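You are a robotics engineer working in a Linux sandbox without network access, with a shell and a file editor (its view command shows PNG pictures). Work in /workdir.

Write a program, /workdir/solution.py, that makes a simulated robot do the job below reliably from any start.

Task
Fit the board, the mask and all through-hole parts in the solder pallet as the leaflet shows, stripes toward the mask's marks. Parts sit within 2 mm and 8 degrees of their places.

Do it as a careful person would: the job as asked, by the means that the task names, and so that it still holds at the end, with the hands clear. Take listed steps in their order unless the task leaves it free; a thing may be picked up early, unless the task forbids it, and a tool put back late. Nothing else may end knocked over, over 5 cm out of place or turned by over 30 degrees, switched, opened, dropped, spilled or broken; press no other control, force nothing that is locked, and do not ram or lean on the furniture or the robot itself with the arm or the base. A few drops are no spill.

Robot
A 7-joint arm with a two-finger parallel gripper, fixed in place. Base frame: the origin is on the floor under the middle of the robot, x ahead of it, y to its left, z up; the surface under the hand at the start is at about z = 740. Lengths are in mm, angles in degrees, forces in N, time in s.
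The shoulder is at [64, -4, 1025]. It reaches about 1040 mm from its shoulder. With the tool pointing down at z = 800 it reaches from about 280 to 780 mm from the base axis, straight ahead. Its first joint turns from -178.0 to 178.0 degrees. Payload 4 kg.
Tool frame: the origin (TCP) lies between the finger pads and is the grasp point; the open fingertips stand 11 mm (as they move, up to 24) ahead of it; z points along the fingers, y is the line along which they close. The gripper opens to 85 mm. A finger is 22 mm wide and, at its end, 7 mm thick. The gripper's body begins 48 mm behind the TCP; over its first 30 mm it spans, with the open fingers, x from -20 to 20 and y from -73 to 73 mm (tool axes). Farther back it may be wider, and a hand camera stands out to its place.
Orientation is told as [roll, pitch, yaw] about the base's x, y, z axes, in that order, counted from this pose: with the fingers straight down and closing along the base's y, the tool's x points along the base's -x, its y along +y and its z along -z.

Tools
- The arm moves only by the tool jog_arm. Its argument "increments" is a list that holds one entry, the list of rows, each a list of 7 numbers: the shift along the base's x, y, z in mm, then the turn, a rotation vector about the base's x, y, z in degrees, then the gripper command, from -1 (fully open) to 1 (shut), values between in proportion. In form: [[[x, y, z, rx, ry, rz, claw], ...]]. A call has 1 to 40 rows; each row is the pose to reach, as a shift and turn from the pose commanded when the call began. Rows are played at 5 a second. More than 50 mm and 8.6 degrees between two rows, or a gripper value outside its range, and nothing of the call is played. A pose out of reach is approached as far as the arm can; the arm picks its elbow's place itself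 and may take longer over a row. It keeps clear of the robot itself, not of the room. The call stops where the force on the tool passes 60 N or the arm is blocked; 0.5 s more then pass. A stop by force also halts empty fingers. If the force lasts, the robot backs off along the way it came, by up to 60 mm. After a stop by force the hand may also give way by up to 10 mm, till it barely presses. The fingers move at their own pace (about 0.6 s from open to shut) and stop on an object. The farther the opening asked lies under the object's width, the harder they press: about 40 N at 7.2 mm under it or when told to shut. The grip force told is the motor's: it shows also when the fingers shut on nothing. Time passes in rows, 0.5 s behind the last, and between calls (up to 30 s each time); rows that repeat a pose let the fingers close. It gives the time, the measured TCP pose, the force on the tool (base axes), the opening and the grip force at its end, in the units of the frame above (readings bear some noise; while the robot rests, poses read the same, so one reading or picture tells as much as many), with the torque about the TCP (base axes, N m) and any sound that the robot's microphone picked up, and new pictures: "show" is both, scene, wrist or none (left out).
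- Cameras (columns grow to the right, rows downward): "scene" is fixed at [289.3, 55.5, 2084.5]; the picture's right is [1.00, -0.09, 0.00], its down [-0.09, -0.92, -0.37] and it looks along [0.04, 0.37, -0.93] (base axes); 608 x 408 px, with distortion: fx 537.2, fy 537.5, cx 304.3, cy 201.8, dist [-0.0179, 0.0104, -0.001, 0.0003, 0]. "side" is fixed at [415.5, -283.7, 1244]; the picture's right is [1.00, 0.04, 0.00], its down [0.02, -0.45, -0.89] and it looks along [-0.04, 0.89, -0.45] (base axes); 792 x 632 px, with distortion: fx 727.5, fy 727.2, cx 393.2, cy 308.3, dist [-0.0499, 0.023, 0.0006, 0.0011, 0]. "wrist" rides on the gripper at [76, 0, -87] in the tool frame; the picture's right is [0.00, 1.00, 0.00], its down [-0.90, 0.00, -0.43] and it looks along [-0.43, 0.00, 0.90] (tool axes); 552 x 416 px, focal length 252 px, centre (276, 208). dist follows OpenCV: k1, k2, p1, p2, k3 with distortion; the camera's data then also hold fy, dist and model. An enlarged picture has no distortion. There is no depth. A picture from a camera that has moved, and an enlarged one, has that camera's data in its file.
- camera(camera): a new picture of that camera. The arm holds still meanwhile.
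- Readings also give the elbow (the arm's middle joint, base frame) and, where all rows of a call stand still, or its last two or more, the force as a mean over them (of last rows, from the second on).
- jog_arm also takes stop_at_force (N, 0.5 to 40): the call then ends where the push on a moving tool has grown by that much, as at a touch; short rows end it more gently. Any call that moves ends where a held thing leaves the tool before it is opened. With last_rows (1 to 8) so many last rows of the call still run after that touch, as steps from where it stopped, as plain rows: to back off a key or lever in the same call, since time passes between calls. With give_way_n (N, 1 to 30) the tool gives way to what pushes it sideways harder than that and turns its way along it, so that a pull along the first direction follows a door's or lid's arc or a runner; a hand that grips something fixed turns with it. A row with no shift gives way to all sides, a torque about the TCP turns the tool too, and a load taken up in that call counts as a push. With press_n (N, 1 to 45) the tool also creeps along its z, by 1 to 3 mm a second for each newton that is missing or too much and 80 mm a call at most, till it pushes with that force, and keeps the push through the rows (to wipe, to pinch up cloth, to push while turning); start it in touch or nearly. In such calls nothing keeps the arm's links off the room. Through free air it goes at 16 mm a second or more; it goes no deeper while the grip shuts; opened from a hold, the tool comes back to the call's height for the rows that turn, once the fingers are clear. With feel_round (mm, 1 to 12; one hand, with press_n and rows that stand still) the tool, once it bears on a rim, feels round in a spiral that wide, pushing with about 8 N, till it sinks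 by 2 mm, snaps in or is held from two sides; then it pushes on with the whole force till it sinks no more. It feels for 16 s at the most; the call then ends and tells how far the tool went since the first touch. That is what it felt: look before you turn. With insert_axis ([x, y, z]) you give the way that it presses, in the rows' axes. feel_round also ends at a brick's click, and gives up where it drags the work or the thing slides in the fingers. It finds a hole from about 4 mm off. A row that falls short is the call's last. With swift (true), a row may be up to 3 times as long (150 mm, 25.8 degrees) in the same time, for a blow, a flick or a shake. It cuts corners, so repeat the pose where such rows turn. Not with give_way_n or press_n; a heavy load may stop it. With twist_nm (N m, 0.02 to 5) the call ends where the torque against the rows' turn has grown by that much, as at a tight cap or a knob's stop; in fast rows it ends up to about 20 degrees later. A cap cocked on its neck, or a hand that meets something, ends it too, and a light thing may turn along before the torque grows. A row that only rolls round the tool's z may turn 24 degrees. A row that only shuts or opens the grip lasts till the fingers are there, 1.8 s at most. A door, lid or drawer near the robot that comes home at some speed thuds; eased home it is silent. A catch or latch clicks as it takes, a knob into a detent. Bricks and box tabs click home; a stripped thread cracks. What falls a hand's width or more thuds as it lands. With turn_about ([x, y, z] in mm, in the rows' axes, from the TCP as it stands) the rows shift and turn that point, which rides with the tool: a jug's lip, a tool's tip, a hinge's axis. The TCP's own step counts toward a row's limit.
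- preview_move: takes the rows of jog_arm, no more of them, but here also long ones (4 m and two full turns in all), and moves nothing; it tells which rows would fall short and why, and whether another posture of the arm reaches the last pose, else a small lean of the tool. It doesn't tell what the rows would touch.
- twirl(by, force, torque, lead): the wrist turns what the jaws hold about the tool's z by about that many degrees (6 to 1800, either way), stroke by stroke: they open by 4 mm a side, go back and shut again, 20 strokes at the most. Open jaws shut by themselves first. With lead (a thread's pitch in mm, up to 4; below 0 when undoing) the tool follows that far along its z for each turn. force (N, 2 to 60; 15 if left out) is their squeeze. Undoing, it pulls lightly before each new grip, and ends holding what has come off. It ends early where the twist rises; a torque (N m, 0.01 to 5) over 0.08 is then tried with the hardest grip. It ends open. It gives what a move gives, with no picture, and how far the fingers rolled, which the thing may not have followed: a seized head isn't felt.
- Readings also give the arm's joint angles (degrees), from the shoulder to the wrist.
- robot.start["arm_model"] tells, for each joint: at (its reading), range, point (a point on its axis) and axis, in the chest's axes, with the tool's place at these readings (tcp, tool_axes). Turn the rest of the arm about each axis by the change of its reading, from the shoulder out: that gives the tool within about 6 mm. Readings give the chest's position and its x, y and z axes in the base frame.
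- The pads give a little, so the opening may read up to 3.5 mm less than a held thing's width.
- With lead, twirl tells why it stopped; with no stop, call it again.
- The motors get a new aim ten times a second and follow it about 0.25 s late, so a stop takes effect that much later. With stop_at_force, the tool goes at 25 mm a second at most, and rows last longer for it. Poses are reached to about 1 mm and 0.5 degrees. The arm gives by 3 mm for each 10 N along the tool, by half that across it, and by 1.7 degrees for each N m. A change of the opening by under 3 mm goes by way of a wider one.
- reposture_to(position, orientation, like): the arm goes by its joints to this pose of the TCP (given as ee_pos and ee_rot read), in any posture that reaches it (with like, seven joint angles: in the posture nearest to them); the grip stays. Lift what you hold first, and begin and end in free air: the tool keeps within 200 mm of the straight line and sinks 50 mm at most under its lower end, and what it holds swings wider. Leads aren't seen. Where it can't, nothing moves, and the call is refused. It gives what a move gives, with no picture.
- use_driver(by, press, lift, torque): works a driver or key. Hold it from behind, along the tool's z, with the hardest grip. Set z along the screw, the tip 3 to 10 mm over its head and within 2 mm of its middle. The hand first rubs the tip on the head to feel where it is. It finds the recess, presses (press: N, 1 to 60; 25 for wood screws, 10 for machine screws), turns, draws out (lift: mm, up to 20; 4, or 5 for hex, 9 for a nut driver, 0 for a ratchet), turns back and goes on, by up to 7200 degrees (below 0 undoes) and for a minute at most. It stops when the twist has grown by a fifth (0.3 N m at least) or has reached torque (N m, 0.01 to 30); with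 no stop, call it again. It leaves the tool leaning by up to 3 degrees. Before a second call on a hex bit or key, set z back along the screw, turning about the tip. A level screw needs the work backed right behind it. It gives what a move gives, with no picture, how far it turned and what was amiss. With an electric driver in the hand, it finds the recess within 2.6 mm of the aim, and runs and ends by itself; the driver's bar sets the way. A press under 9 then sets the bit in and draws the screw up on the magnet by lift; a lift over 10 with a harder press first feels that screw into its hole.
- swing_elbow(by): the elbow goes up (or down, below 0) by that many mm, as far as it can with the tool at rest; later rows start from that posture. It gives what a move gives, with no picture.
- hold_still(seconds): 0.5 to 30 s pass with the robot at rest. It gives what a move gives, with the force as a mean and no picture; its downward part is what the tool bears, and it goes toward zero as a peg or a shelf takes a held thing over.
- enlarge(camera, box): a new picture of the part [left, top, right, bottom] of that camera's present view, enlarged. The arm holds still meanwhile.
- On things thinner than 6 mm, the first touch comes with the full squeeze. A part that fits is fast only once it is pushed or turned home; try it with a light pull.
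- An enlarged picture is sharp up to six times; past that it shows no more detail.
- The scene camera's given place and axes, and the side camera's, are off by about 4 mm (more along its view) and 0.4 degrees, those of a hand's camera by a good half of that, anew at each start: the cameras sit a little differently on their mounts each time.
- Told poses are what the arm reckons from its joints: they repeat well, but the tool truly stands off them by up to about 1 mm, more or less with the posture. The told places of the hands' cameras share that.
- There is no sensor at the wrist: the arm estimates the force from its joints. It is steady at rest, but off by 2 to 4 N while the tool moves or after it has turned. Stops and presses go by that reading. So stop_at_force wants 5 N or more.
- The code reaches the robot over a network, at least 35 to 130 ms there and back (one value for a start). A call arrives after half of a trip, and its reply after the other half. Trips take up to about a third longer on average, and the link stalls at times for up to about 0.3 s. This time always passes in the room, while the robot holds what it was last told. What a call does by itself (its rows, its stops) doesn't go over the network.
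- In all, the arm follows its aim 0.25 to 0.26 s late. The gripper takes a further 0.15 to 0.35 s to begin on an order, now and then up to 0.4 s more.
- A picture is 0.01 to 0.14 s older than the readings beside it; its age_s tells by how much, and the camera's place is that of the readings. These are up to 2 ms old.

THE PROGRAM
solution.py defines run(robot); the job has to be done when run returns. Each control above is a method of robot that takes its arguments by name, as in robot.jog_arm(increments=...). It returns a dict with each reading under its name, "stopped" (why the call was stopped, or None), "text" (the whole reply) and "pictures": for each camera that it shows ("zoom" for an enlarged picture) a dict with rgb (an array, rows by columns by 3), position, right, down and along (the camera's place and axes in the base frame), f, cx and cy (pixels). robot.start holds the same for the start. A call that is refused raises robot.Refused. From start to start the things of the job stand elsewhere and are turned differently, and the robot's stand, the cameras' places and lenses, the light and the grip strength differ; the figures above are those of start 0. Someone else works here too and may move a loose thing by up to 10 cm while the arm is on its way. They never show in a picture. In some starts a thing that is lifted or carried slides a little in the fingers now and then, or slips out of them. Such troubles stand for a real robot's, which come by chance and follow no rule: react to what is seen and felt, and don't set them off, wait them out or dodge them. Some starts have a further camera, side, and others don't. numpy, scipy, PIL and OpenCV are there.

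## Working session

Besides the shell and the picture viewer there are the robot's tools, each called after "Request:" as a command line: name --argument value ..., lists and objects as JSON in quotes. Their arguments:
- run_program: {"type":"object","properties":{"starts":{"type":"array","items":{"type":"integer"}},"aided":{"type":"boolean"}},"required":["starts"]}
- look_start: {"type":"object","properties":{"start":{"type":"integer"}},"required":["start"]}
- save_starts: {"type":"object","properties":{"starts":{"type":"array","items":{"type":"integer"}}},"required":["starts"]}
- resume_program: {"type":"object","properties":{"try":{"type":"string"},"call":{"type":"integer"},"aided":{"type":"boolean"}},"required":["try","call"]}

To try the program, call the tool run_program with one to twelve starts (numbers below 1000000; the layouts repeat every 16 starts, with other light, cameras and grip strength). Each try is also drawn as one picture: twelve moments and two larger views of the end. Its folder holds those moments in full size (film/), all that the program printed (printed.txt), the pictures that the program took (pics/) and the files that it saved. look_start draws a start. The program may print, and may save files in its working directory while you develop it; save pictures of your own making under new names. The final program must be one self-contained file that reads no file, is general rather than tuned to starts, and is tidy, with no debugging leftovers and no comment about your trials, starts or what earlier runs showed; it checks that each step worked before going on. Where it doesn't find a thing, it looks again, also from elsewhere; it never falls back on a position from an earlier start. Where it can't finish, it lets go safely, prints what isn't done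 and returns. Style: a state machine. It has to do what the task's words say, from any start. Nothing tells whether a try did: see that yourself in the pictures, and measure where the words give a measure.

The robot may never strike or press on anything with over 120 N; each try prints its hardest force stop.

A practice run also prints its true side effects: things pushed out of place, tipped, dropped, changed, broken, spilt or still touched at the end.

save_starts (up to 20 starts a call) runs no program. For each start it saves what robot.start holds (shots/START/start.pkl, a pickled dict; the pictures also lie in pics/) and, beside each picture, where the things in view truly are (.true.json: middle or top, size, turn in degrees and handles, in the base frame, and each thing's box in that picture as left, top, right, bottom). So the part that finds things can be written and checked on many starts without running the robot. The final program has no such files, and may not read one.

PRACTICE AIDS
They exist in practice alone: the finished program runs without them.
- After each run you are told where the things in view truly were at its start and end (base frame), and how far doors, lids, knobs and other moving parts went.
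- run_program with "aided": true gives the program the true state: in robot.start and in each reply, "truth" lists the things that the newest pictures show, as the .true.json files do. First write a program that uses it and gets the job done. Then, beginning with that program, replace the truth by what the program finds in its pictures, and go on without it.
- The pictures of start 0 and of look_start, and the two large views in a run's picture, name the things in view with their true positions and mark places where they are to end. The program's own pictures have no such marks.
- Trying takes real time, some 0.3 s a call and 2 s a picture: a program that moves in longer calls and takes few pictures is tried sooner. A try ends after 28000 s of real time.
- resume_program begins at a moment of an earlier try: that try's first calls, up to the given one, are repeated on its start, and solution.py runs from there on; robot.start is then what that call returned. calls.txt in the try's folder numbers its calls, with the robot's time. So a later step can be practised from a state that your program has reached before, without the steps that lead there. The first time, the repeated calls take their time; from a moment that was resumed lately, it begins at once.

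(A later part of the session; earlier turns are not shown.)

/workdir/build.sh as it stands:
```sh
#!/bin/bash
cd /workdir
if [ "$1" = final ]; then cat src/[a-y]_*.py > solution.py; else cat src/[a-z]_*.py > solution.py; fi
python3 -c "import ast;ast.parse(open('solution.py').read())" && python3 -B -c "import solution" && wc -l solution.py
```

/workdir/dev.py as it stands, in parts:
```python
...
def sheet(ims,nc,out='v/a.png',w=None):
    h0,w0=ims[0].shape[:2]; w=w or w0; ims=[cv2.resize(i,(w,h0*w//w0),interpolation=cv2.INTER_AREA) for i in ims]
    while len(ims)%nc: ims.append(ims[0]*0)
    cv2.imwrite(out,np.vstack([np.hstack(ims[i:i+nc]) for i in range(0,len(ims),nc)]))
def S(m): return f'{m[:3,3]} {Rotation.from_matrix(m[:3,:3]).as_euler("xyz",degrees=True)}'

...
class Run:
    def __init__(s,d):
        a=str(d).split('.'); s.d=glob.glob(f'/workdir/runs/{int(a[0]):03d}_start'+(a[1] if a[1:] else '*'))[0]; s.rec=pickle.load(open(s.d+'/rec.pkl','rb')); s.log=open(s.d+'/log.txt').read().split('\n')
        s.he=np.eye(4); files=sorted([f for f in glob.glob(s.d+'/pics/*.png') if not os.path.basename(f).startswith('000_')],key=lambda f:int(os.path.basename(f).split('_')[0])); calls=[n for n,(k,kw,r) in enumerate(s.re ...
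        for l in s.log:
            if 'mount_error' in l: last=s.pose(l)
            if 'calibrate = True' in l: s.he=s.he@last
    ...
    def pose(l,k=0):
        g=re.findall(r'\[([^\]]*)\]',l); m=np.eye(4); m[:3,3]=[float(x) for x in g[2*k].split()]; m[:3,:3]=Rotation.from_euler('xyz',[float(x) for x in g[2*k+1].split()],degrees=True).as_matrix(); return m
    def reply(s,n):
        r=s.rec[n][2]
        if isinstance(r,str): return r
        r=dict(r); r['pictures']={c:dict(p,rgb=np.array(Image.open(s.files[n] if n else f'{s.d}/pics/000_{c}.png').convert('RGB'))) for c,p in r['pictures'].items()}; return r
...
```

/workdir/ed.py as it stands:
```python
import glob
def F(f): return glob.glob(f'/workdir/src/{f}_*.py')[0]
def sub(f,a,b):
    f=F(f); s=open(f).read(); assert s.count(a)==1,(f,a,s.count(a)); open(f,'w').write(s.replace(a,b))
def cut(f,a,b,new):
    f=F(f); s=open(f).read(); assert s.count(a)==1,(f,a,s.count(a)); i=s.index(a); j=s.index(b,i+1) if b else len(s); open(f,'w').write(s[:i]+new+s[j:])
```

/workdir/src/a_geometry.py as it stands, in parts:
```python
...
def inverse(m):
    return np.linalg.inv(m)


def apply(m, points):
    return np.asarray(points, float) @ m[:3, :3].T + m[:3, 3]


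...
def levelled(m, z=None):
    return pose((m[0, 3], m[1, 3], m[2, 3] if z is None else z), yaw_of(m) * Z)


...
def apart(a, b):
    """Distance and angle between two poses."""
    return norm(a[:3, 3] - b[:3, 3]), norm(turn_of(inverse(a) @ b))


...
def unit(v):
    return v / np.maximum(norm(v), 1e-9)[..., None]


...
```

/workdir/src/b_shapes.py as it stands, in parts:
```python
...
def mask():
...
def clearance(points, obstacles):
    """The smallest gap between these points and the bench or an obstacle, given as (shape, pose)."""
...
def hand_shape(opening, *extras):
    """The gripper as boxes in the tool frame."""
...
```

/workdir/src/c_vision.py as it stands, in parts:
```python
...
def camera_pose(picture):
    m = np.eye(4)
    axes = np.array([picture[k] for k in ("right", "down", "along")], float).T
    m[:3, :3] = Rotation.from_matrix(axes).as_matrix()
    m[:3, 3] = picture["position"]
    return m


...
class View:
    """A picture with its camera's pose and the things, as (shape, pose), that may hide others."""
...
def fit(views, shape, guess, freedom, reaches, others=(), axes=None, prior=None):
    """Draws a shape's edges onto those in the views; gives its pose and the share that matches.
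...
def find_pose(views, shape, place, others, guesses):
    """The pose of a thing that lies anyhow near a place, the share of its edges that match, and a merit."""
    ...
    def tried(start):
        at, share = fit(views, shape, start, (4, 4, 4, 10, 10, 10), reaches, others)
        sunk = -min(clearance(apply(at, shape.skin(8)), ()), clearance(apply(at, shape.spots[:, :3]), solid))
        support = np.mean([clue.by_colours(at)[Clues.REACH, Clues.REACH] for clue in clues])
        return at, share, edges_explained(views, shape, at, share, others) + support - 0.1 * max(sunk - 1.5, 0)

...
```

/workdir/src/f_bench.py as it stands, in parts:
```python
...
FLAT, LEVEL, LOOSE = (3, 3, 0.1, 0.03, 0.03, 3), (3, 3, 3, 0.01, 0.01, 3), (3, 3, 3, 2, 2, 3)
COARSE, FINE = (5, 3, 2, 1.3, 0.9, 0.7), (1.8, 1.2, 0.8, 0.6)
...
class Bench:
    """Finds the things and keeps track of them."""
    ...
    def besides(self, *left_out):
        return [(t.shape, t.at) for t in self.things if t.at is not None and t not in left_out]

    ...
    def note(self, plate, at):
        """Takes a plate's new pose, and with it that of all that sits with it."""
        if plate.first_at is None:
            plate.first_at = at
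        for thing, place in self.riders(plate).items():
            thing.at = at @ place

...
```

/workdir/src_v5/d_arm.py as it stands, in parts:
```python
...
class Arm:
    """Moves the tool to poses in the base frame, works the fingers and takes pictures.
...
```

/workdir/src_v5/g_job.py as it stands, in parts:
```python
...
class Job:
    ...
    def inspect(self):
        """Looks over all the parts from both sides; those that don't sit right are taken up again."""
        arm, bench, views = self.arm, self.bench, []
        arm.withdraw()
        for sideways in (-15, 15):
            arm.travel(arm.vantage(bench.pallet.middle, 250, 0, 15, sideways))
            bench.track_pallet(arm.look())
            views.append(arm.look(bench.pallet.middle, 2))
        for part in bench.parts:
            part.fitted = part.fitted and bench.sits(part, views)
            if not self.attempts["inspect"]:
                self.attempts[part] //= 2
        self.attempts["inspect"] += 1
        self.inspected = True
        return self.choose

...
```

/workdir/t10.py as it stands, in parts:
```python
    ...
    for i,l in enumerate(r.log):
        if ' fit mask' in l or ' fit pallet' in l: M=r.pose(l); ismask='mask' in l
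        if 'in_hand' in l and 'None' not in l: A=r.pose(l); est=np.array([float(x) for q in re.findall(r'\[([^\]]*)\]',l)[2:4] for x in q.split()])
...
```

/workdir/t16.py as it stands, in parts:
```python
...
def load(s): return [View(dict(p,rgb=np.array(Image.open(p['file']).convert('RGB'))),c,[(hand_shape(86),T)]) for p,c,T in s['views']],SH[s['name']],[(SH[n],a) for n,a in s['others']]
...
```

```bash
cd /workdir; ls runs/025_start11205 | head; head -c 1200 runs/025_start11205/calls.txt; ls runs/025_start11205/pics | sed -n '8,14p'; cat runs/025_start11205/pics/$(ls runs/025_start11205/pics | grep json | sed -n 20p) | head -c 600
```

```text
calls.txt
film
film.png
pics
printed.txt
solution.py
1 0.1 s enlarge
2 6.3 s jog_arm
3 8.7 s jog_arm
4 8.8 s camera
5 12.5 s jog_arm
6 12.6 s camera
7 18.2 s jog_arm
8 19.0 s jog_arm
9 19.1 s camera
10 23.7 s jog_arm
11 23.8 s camera
12 29.3 s jog_arm
13 29.4 s camera
14 33.9 s jog_arm
15 34.0 s camera
16 39.7 s jog_arm
17 40.7 s jog_arm
18 40.8 s camera
19 46.9 s jog_arm
20 47.6 s jog_arm
21 47.7 s camera
22 51.1 s jog_arm
23 51.2 s camera
24 54.5 s jog_arm
25 54.6 s camera
26 56.5 s jog_arm
27 58.0 s jog_arm
28 63.0 s jog_arm
29 63.1 s camera
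30 63.4 s enlarge
31 65.7 s jog_arm
32 68.0 s jog_arm
33 70.8 s jog_arm
34 72.0 s jog_arm
35 74.0 s jog_arm
36 76.2 s jog_arm
37 78.2 s jog_arm
38 78.3 s camera
39 78.4 s enlarge
40 81.7 s jog_arm
41 81.8 s camera
42 97.3 s jog_arm
43 97.4 s camera
44 100.6 s jog_arm
45 100.6 s camera
46 102.6 s jog_arm
47 104.2 s jog_arm
48 109.2 s jog_arm
49 110.3 s jog_arm
50 110.4 s camera
51 110.9 s enlarge
52 113.2 s jog_arm
53 115.4 s jog_arm
54 118.2 s jog_arm
55 119.8 s jog_arm
56 122.3 s jog_arm
57 122.4 s camera
58 123.3 s enlarge
59 125.5 s jog_arm
60 127.7 s jog_arm
61 130.5 s jog_arm
62 131.7 s jog_arm
63 133.8 s jog_arm
64 135.8 s jog_arm
65 138.0 s jog_arm
66 138.1 s camera
67 138.3 s enlarge
6001_zoom.png
005_wrist.json
005_wrist.png
008_wrist.json
008_wrist.png
012_wrist.json
012_wrist.png
{"position": [166.6, 859.7, 937.1], "right": [0.7017, -0.7125, -0.0018], "down": [-0.6903, -0.6793, -0.2493], "along": [0.1764, 0.1761, -0.9685], "f": 251.7, "cx": 276.0, "cy": 208.0, "age_s": 0.02}
```

View /workdir/runs/025_start11205/film.png

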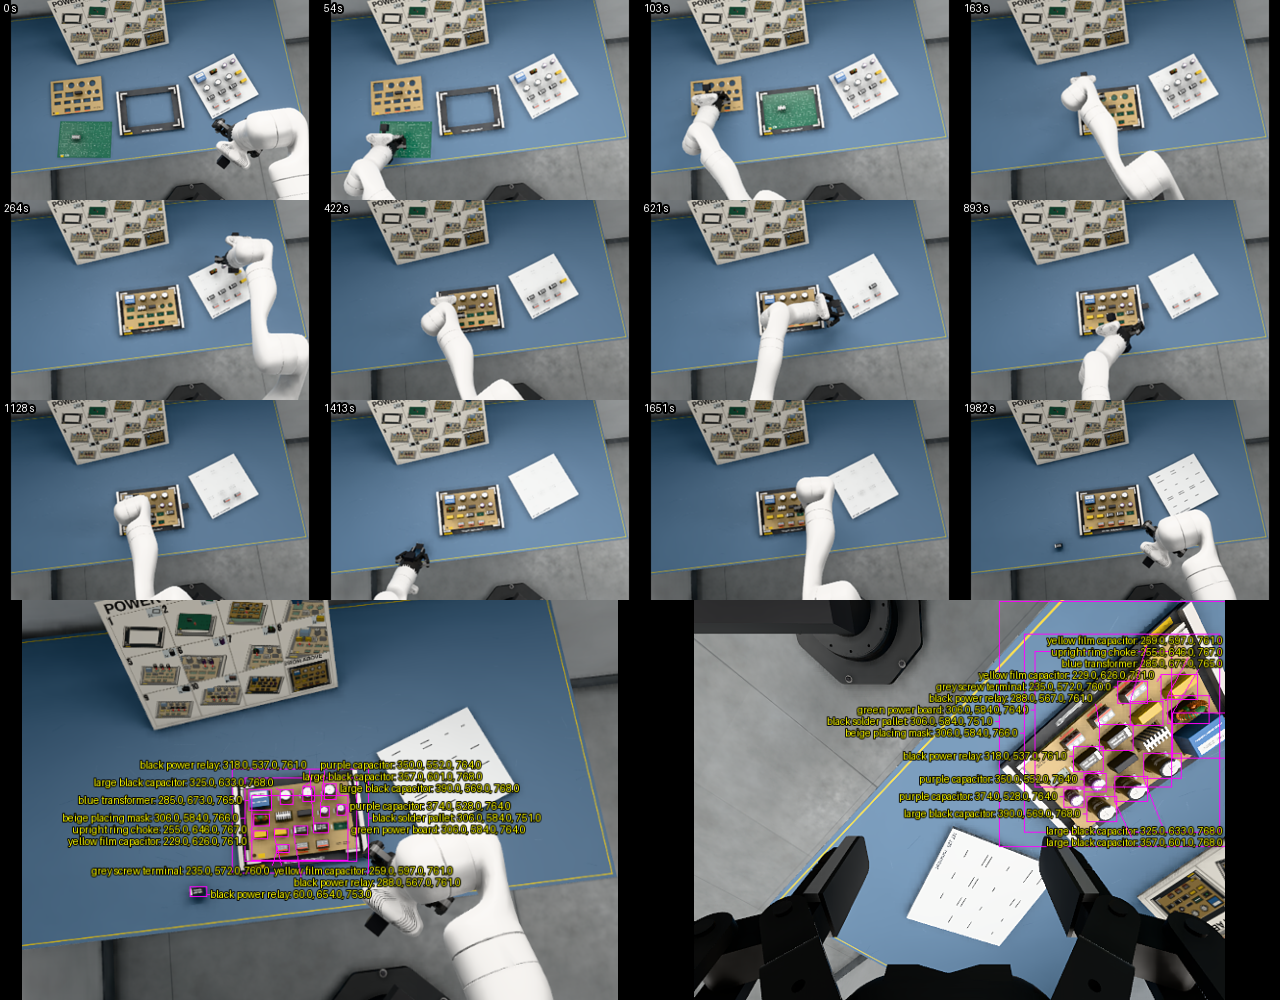

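```bash
cd /workdir && ./build.sh && cat > cs.py <<'EOF'
# contact sheet of an unlogged run: cs.py dir first last ncols width
import sys,glob,os,cv2
from dev import sheet
d=sys.argv[1]; calls=[l.split() for l in open(d+'/calls.txt')]; pc=[c for c in calls if c[3] in('camera','enlarge')]
files=sorted([f for f in glob.glob(d+'/pics/*.png') if not os.path.basename(f).startswith('000_')],key=lambda f:int(os.path.basename(f).split('_')[0]))
ims=[]
for c,f in zip(pc,files):
    if int(sys.argv[2])<=int(c[0])<=int(sys.argv[3]):
        im=cv2.resize(cv2.imread(f),(552,416)); cv2.putText(im,f'{c[0]} {c[1]}',(4,40),0,1.4,(255,0,255),3); ims.append(im)
print(len(ims)); sheet(ims,int(sys.argv[4]),w=int(sys.argv[5]))
EOF
python3 cs.py runs/025_start11205 285 470 10 190
```

```text
2097 solution.py
71
```

Request:
run_program --starts '[11205]' --aided true

```text
start 11205: the program ran to its end; ended at 641 s after 392 calls; force stops 0; side effects: none; picture: runs/026_start11205/film.png
truly, at the start (base frame, mm): black solder pallet middle [306.0, 584.0, 751.0], turned -45.0 degrees; green power board middle [42.0, 719.0, 754.0], turned -52.0 degrees; beige placing mask middle [160.0, 871.0, 754.0], turned -45.0 degrees; blue transformer middle [545.0, 499.0, 762.0], turned -24.0 degrees; large black capacitor middle [523.0, 449.0, 765.0], turned -24.0 degrees; large black capacitor middle [572.0, 427.0, 765.0], turned -24.0 degrees; large black capacitor middle [622.0, 405.0, 765.0], turned -24.0 degrees; purple capacitor middle [655.0, 449.0, 761.0], turned -24.0 degrees; purple capacitor middle [693.0, 432.0, 761.0], turned -24.0 degrees; upright ring choke middle [607.0, 471.0, 764.0], turned -24.0 degrees; yellow film capacitor middle [669.0,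 384.0, 758.0], turned -24.0 degrees; yellow film capacitor middle [652.0, 345.0, 758.0], turned -24.0 degrees; black power relay middle [506.0, 411.0, 758.0], turned -24.0 degrees; black power relay middle [555.0, 389.0, 758.0], turned -24.0 degrees; black power relay middle [604.0, 367.0, 758.0], turned -24.0 degrees; grey screw terminal middle [489.0, 375.0, 757.0], turned -24.0 degrees
truly, at the end (base frame, mm): black solder pallet middle [306.0, 584.0, 751.0], turned -45.0 degrees; green power board middle [306.0, 583.0, 764.0], turned -45.0 degrees; beige placing mask middle [306.0, 583.0, 766.0], turned -45.0 degrees; blue transformer middle [285.0, 673.0, 765.0], turned -45.0 degrees; large black capacitor middle [325.0, 633.0, 768.0], turned -44.0 degrees; large black capacitor middle [357.0, 600.0, 768.0], turned -45.0 degrees; large black capacitor middle [390.0, 568.0, 768.0], turned -45.0 degrees; purple capacitor middle [350.0, 551.0, 764.0], turned -45.0 degrees; purple capacitor middle [374.0, 527.0, 764.0], turned -45.0 degrees; upright ring choke middle [255.0, 646.0, 767.0], turned -45.0 degrees; yellow film capacitor middle [229.0, 625.0, 761.0], turned -45.0 degrees; yellow film capacitor middle [259.0, 596.0, 761.0], turned -45.0 degrees; black power relay middle [288.0, 565.0, 761.0], turned -45.0 degrees; black power relay middle [348.0, 506.0, 761.0], turned -45.0 degrees; black power relay middle [318.0, 536.0, 761.0], turned -45.0 degrees; grey screw terminal middle [234.0, 572.0, 760.0], turned -45.0 degrees
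All is fitted.
0 loc MOVE ok
1 loc MOVE ok
11 MOVE coax carry align inser ok
12 MOVE coax carry align inser ok
calls 392 t 640.7 real 827 cpu 39
```

View /workdir/v/a.png

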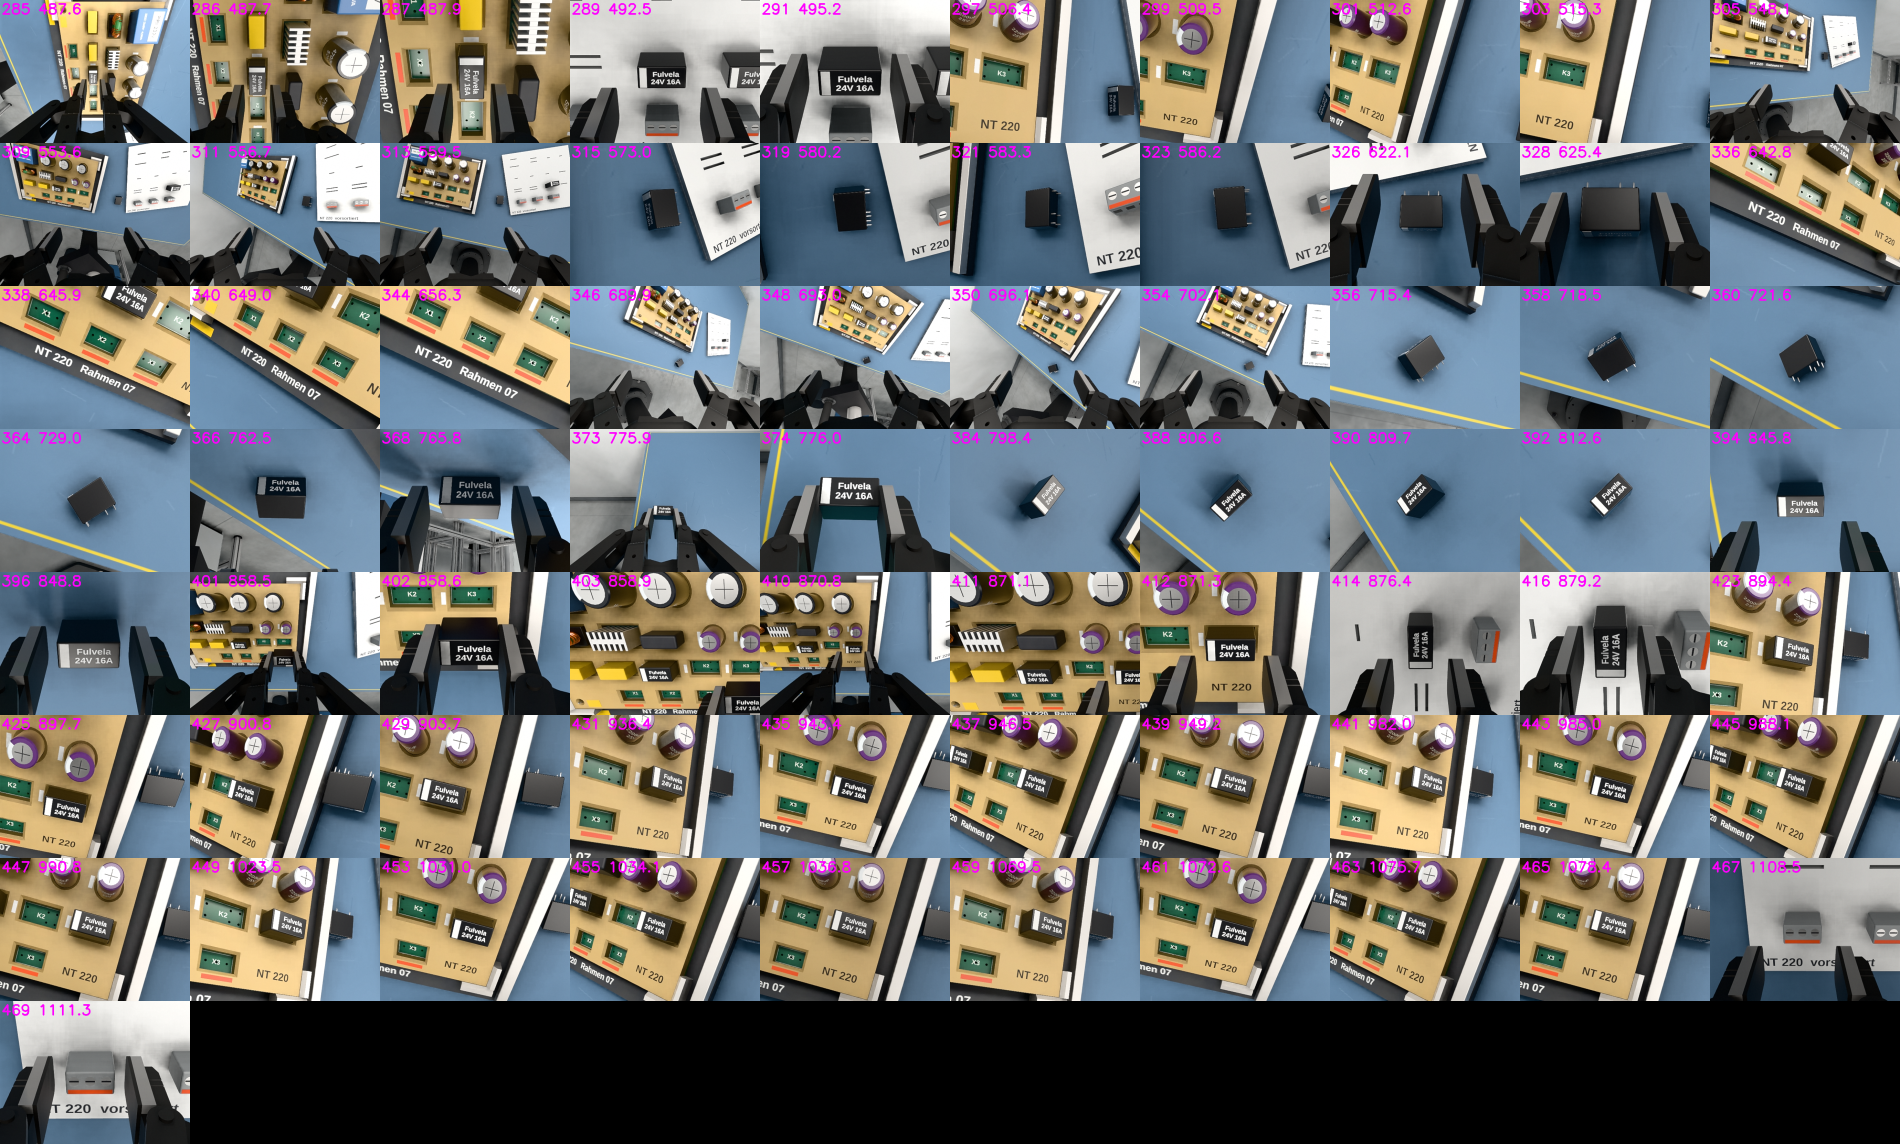

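```bash
cd /workdir && python3 cs.py runs/025_start11205 520 889 14 136
```

```text
135
```

View /workdir/v/a.png

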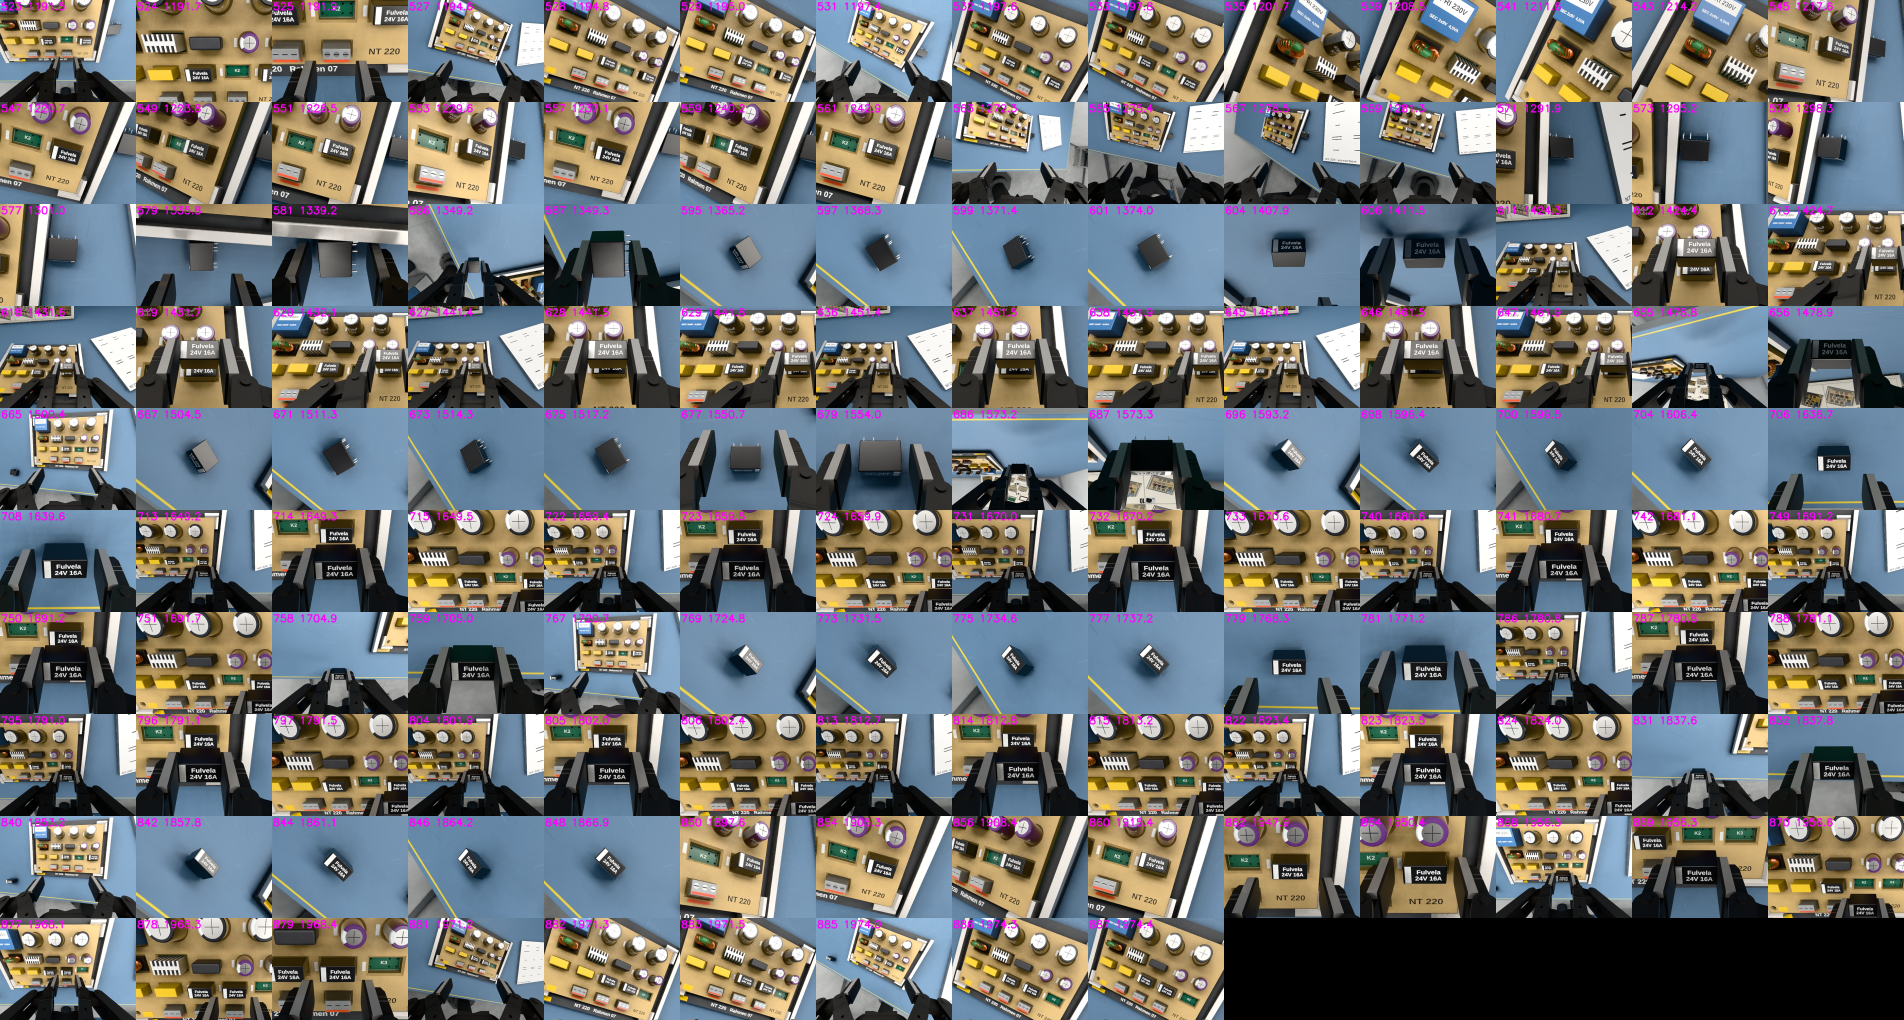

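```bash
cd /workdir && cat > t25.py <<'EOF'
from dev import *
r=Run('26.11205'); d='runs/025_start11205'
calls=[l.split() for l in open(d+'/calls.txt')]; pc=[int(c[0]) for c in calls if c[3] in('camera','enlarge')]
files=dict(zip(pc,sorted([f for f in glob.glob(d+'/pics/*.png') if not os.path.basename(f).startswith('000_')],key=lambda f:int(os.path.basename(f).split('_')[0]))))
class R: start=r.reply(0)
arm=Arm(R)
def view(n):
    p=json.load(open(files[n][:-3]+'json')); p['rgb']=np.array(Image.open(files[n]).convert('RGB'))
    return View(p,camera_pose(p)@r.he,[(hand_shape(86),camera_pose(p)@inverse(arm.mount))])
b=Bench(arm); b.calibrated=True
b.note(b.tray,r.pose([l for l in r.log if 'fit tray' in l][-1]))
for t in [b.board,b.mask]+b.parts[:11]: t.fitted=True; t.in_tray=False
b.note(b.mask,r.pose([l for l in r.log if 'fit mask' in l][-1]))
at,s=fit([view(410),view(411)],b.mask.shape,b.mask.at,FLAT,COARSE,b.besides(b.mask)); b.note(b.mask,levelled(at)); print(s)
t=b.parts[11]; t.in_tray=False
for ns in ((423,425,427,429),(431,435,437,439)):
    vs=[view(n) for n in ns]
    A=np.zeros((3,3)); B=np.zeros(3)
    for v in vs:
        u=unit(v.camera[:3,:3]@np.r_[(v.limits/2-v.centre)/v.focal,1]); M=np.eye(3)-np.outer(u,u); A+=M; B+=M@v.eye
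    place=np.linalg.solve(A,B)
    g=pose(place-t.shape.middle,-45*Z)
    at,s,m=find_pose(vs,t.shape,place,b.besides(t),[g]); print(place,S(at),s,m,apart(at,b.parts[10].at))
EOF
python3 t25.py; python3 - <<'EOF'
from ed import *
sub('c','''        sunk = -min(clearance''','''        if clearance(apply(at, [shape.middle]), others) < -3.5:  # one of the others, which looks alike
            return at, 0, -1
        sunk = -min(clearance''')
sub('g','''            if not self.attempts["inspect"]:''','''            if self.attempts["inspect"] < 2:''')
EOF
python3 t25.py
```

```text
0.8204476093591049
[370.47 503.17 750.91] [347.69 507.52 752.61] [  0.35   0.53 -44.56] 0.9309045226130651 0.23413240363246987 (np.float64(1.0377542793901477), np.float64(0.7358114866885325))
[349.31 504.59 763.3 ] [347.61 507.19 752.59] [ -0.06   0.03 -44.71] 0.9622207621550591 0.2328203171227132 (np.float64(0.9300360486981698), np.float64(0.2430058378559806))
0.8204476093591049
[370.47 503.17 750.91] [371.4  503.15 760.26] [-177.4     4.49  134.06] 0.13616330317791694 -0.8477939886062511 (np.float64(25.265312384939364), np.float64(175.52981951920185))
[349.31 504.59 763.3 ] [348.6  505.63 751.33] [ -1.07   6.38 -45.  ] 0 -1 (np.float64(1.5935930392644757), np.float64(6.470445002757185))
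```

```bash
cd /workdir && cat build.sh && awk 'length>120' src/*.py | head; ./build.sh final && wc -l solution.py && diff final_v5.py solution.py; ls runs | tail -20
```

```text
#!/bin/bash
cd /workdir
if [ "$1" = final ]; then cat src/[a-y]_*.py > solution.py; else cat src/[a-z]_*.py > solution.py; fi
python3 -c "import ast;ast.parse(open('solution.py').read())" && python3 -B -c "import solution" && wc -l solution.py
        d = dict(r); d['pictures'] = {c: {a: b for a, b in p.items() if a != 'rgb'} for c, p in (r.get('pictures') or {}).items()}; _G['rec'].append((k, kw, d))
                _log('     ', k[:3], len(rows), np.round(rows[-1], 1), kw.get('stop_at_force', ''), '->', r['ee_pos'], r['ee_rot'], 'F', r['force'], 'w', r['width'], 'j7', round(r['joint angles'][6]), 't', r['t'], r['stopped'] or '', r.get('sound') or '')
                extra = {a: b for a, b in r.items() if a not in s.start and not a.startswith(('joints allow', 'mean force'))}
        if name == 'fit': extra = 'd ' + _S(inverse(a[2]) @ r[0]); _G.get('keep') and _G['fits'].append((_G['n'], a[0], a[1], r[0], r[1], a[5] if len(a) > 5 else ()))
            T = a[0].arm.tool; c = a[1].shape.handle[0]; e = T @ a[0].arm.held; extra = f'slid {(apply(r, c) - apply(e, c)) @ T[:3, :3]} {turn_of(r @ inverse(e)) @ T[:3, :3]}'
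        _log(indent, name, *[_fmt(x) for x in a if isinstance(x, (Shape, Thing))], '=', _fmt(r), extra, f'{_tm.process_time() - t0:.1f}s' if _tm.process_time() - t0 > .5 else '')
        if name == 'insert' and self.steps.index(self.thing) in _PUT_BACK: _PUT_BACK.remove(self.steps.index(self.thing)); return self.put_back
    rows = [np.r_[(p - arm.aim)[:3, 3], turn_of(p @ inverse(arm.aim)), 1 if i < k else claw].tolist() for i, p in enumerate(poses[:k + 4])]
        b.note(p, pose(d) @ p.at @ pose(turn=a * Z)); _log('  SHAKEN', p.name, d, a); _G['trail'].append(('S' + p.name, job.steps.index(job.thing), 0))
for _n in ('fit', 'find_pose', 'choose_berth', 'match_plate', 'mount_error', 'choose_grip', 'stripe_turned'): _wrap(globals(), _n)
1982 solution.py
1982 solution.py
917a918,919
>         if clearance(apply(at, [shape.middle]), others) < -3.5:  # one of the others, which looks alike
>             return at, 0, -1
1955c1957
<             if not self.attempts["inspect"]:
---
>             if self.attempts["inspect"] < 2:
020_start130
020_start140
021_start113
021_start151
021_start170
021_start173
022_start170
023_start151
024_start113
025_start11205
025_start12806
025_start14407
025_start16008
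025_start17609
025_start3200
025_start4817
025_start6402
025_start8003
025_start9604
026_start11205
```

```bash
cd /workdir && awk 'length>120' solution.py | wc -l; cp solution.py final_v6.py; rm -rf src_v6; cp -r src src_v6; python3 -c "print([s%16 for s in (20010,21611,23212,24813,26414,28015,29605,31202,32806,34400,36009,37603)])"
```

```text
0
[10, 11, 12, 13, 14, 15, 5, 2, 6, 0, 9, 3]
```

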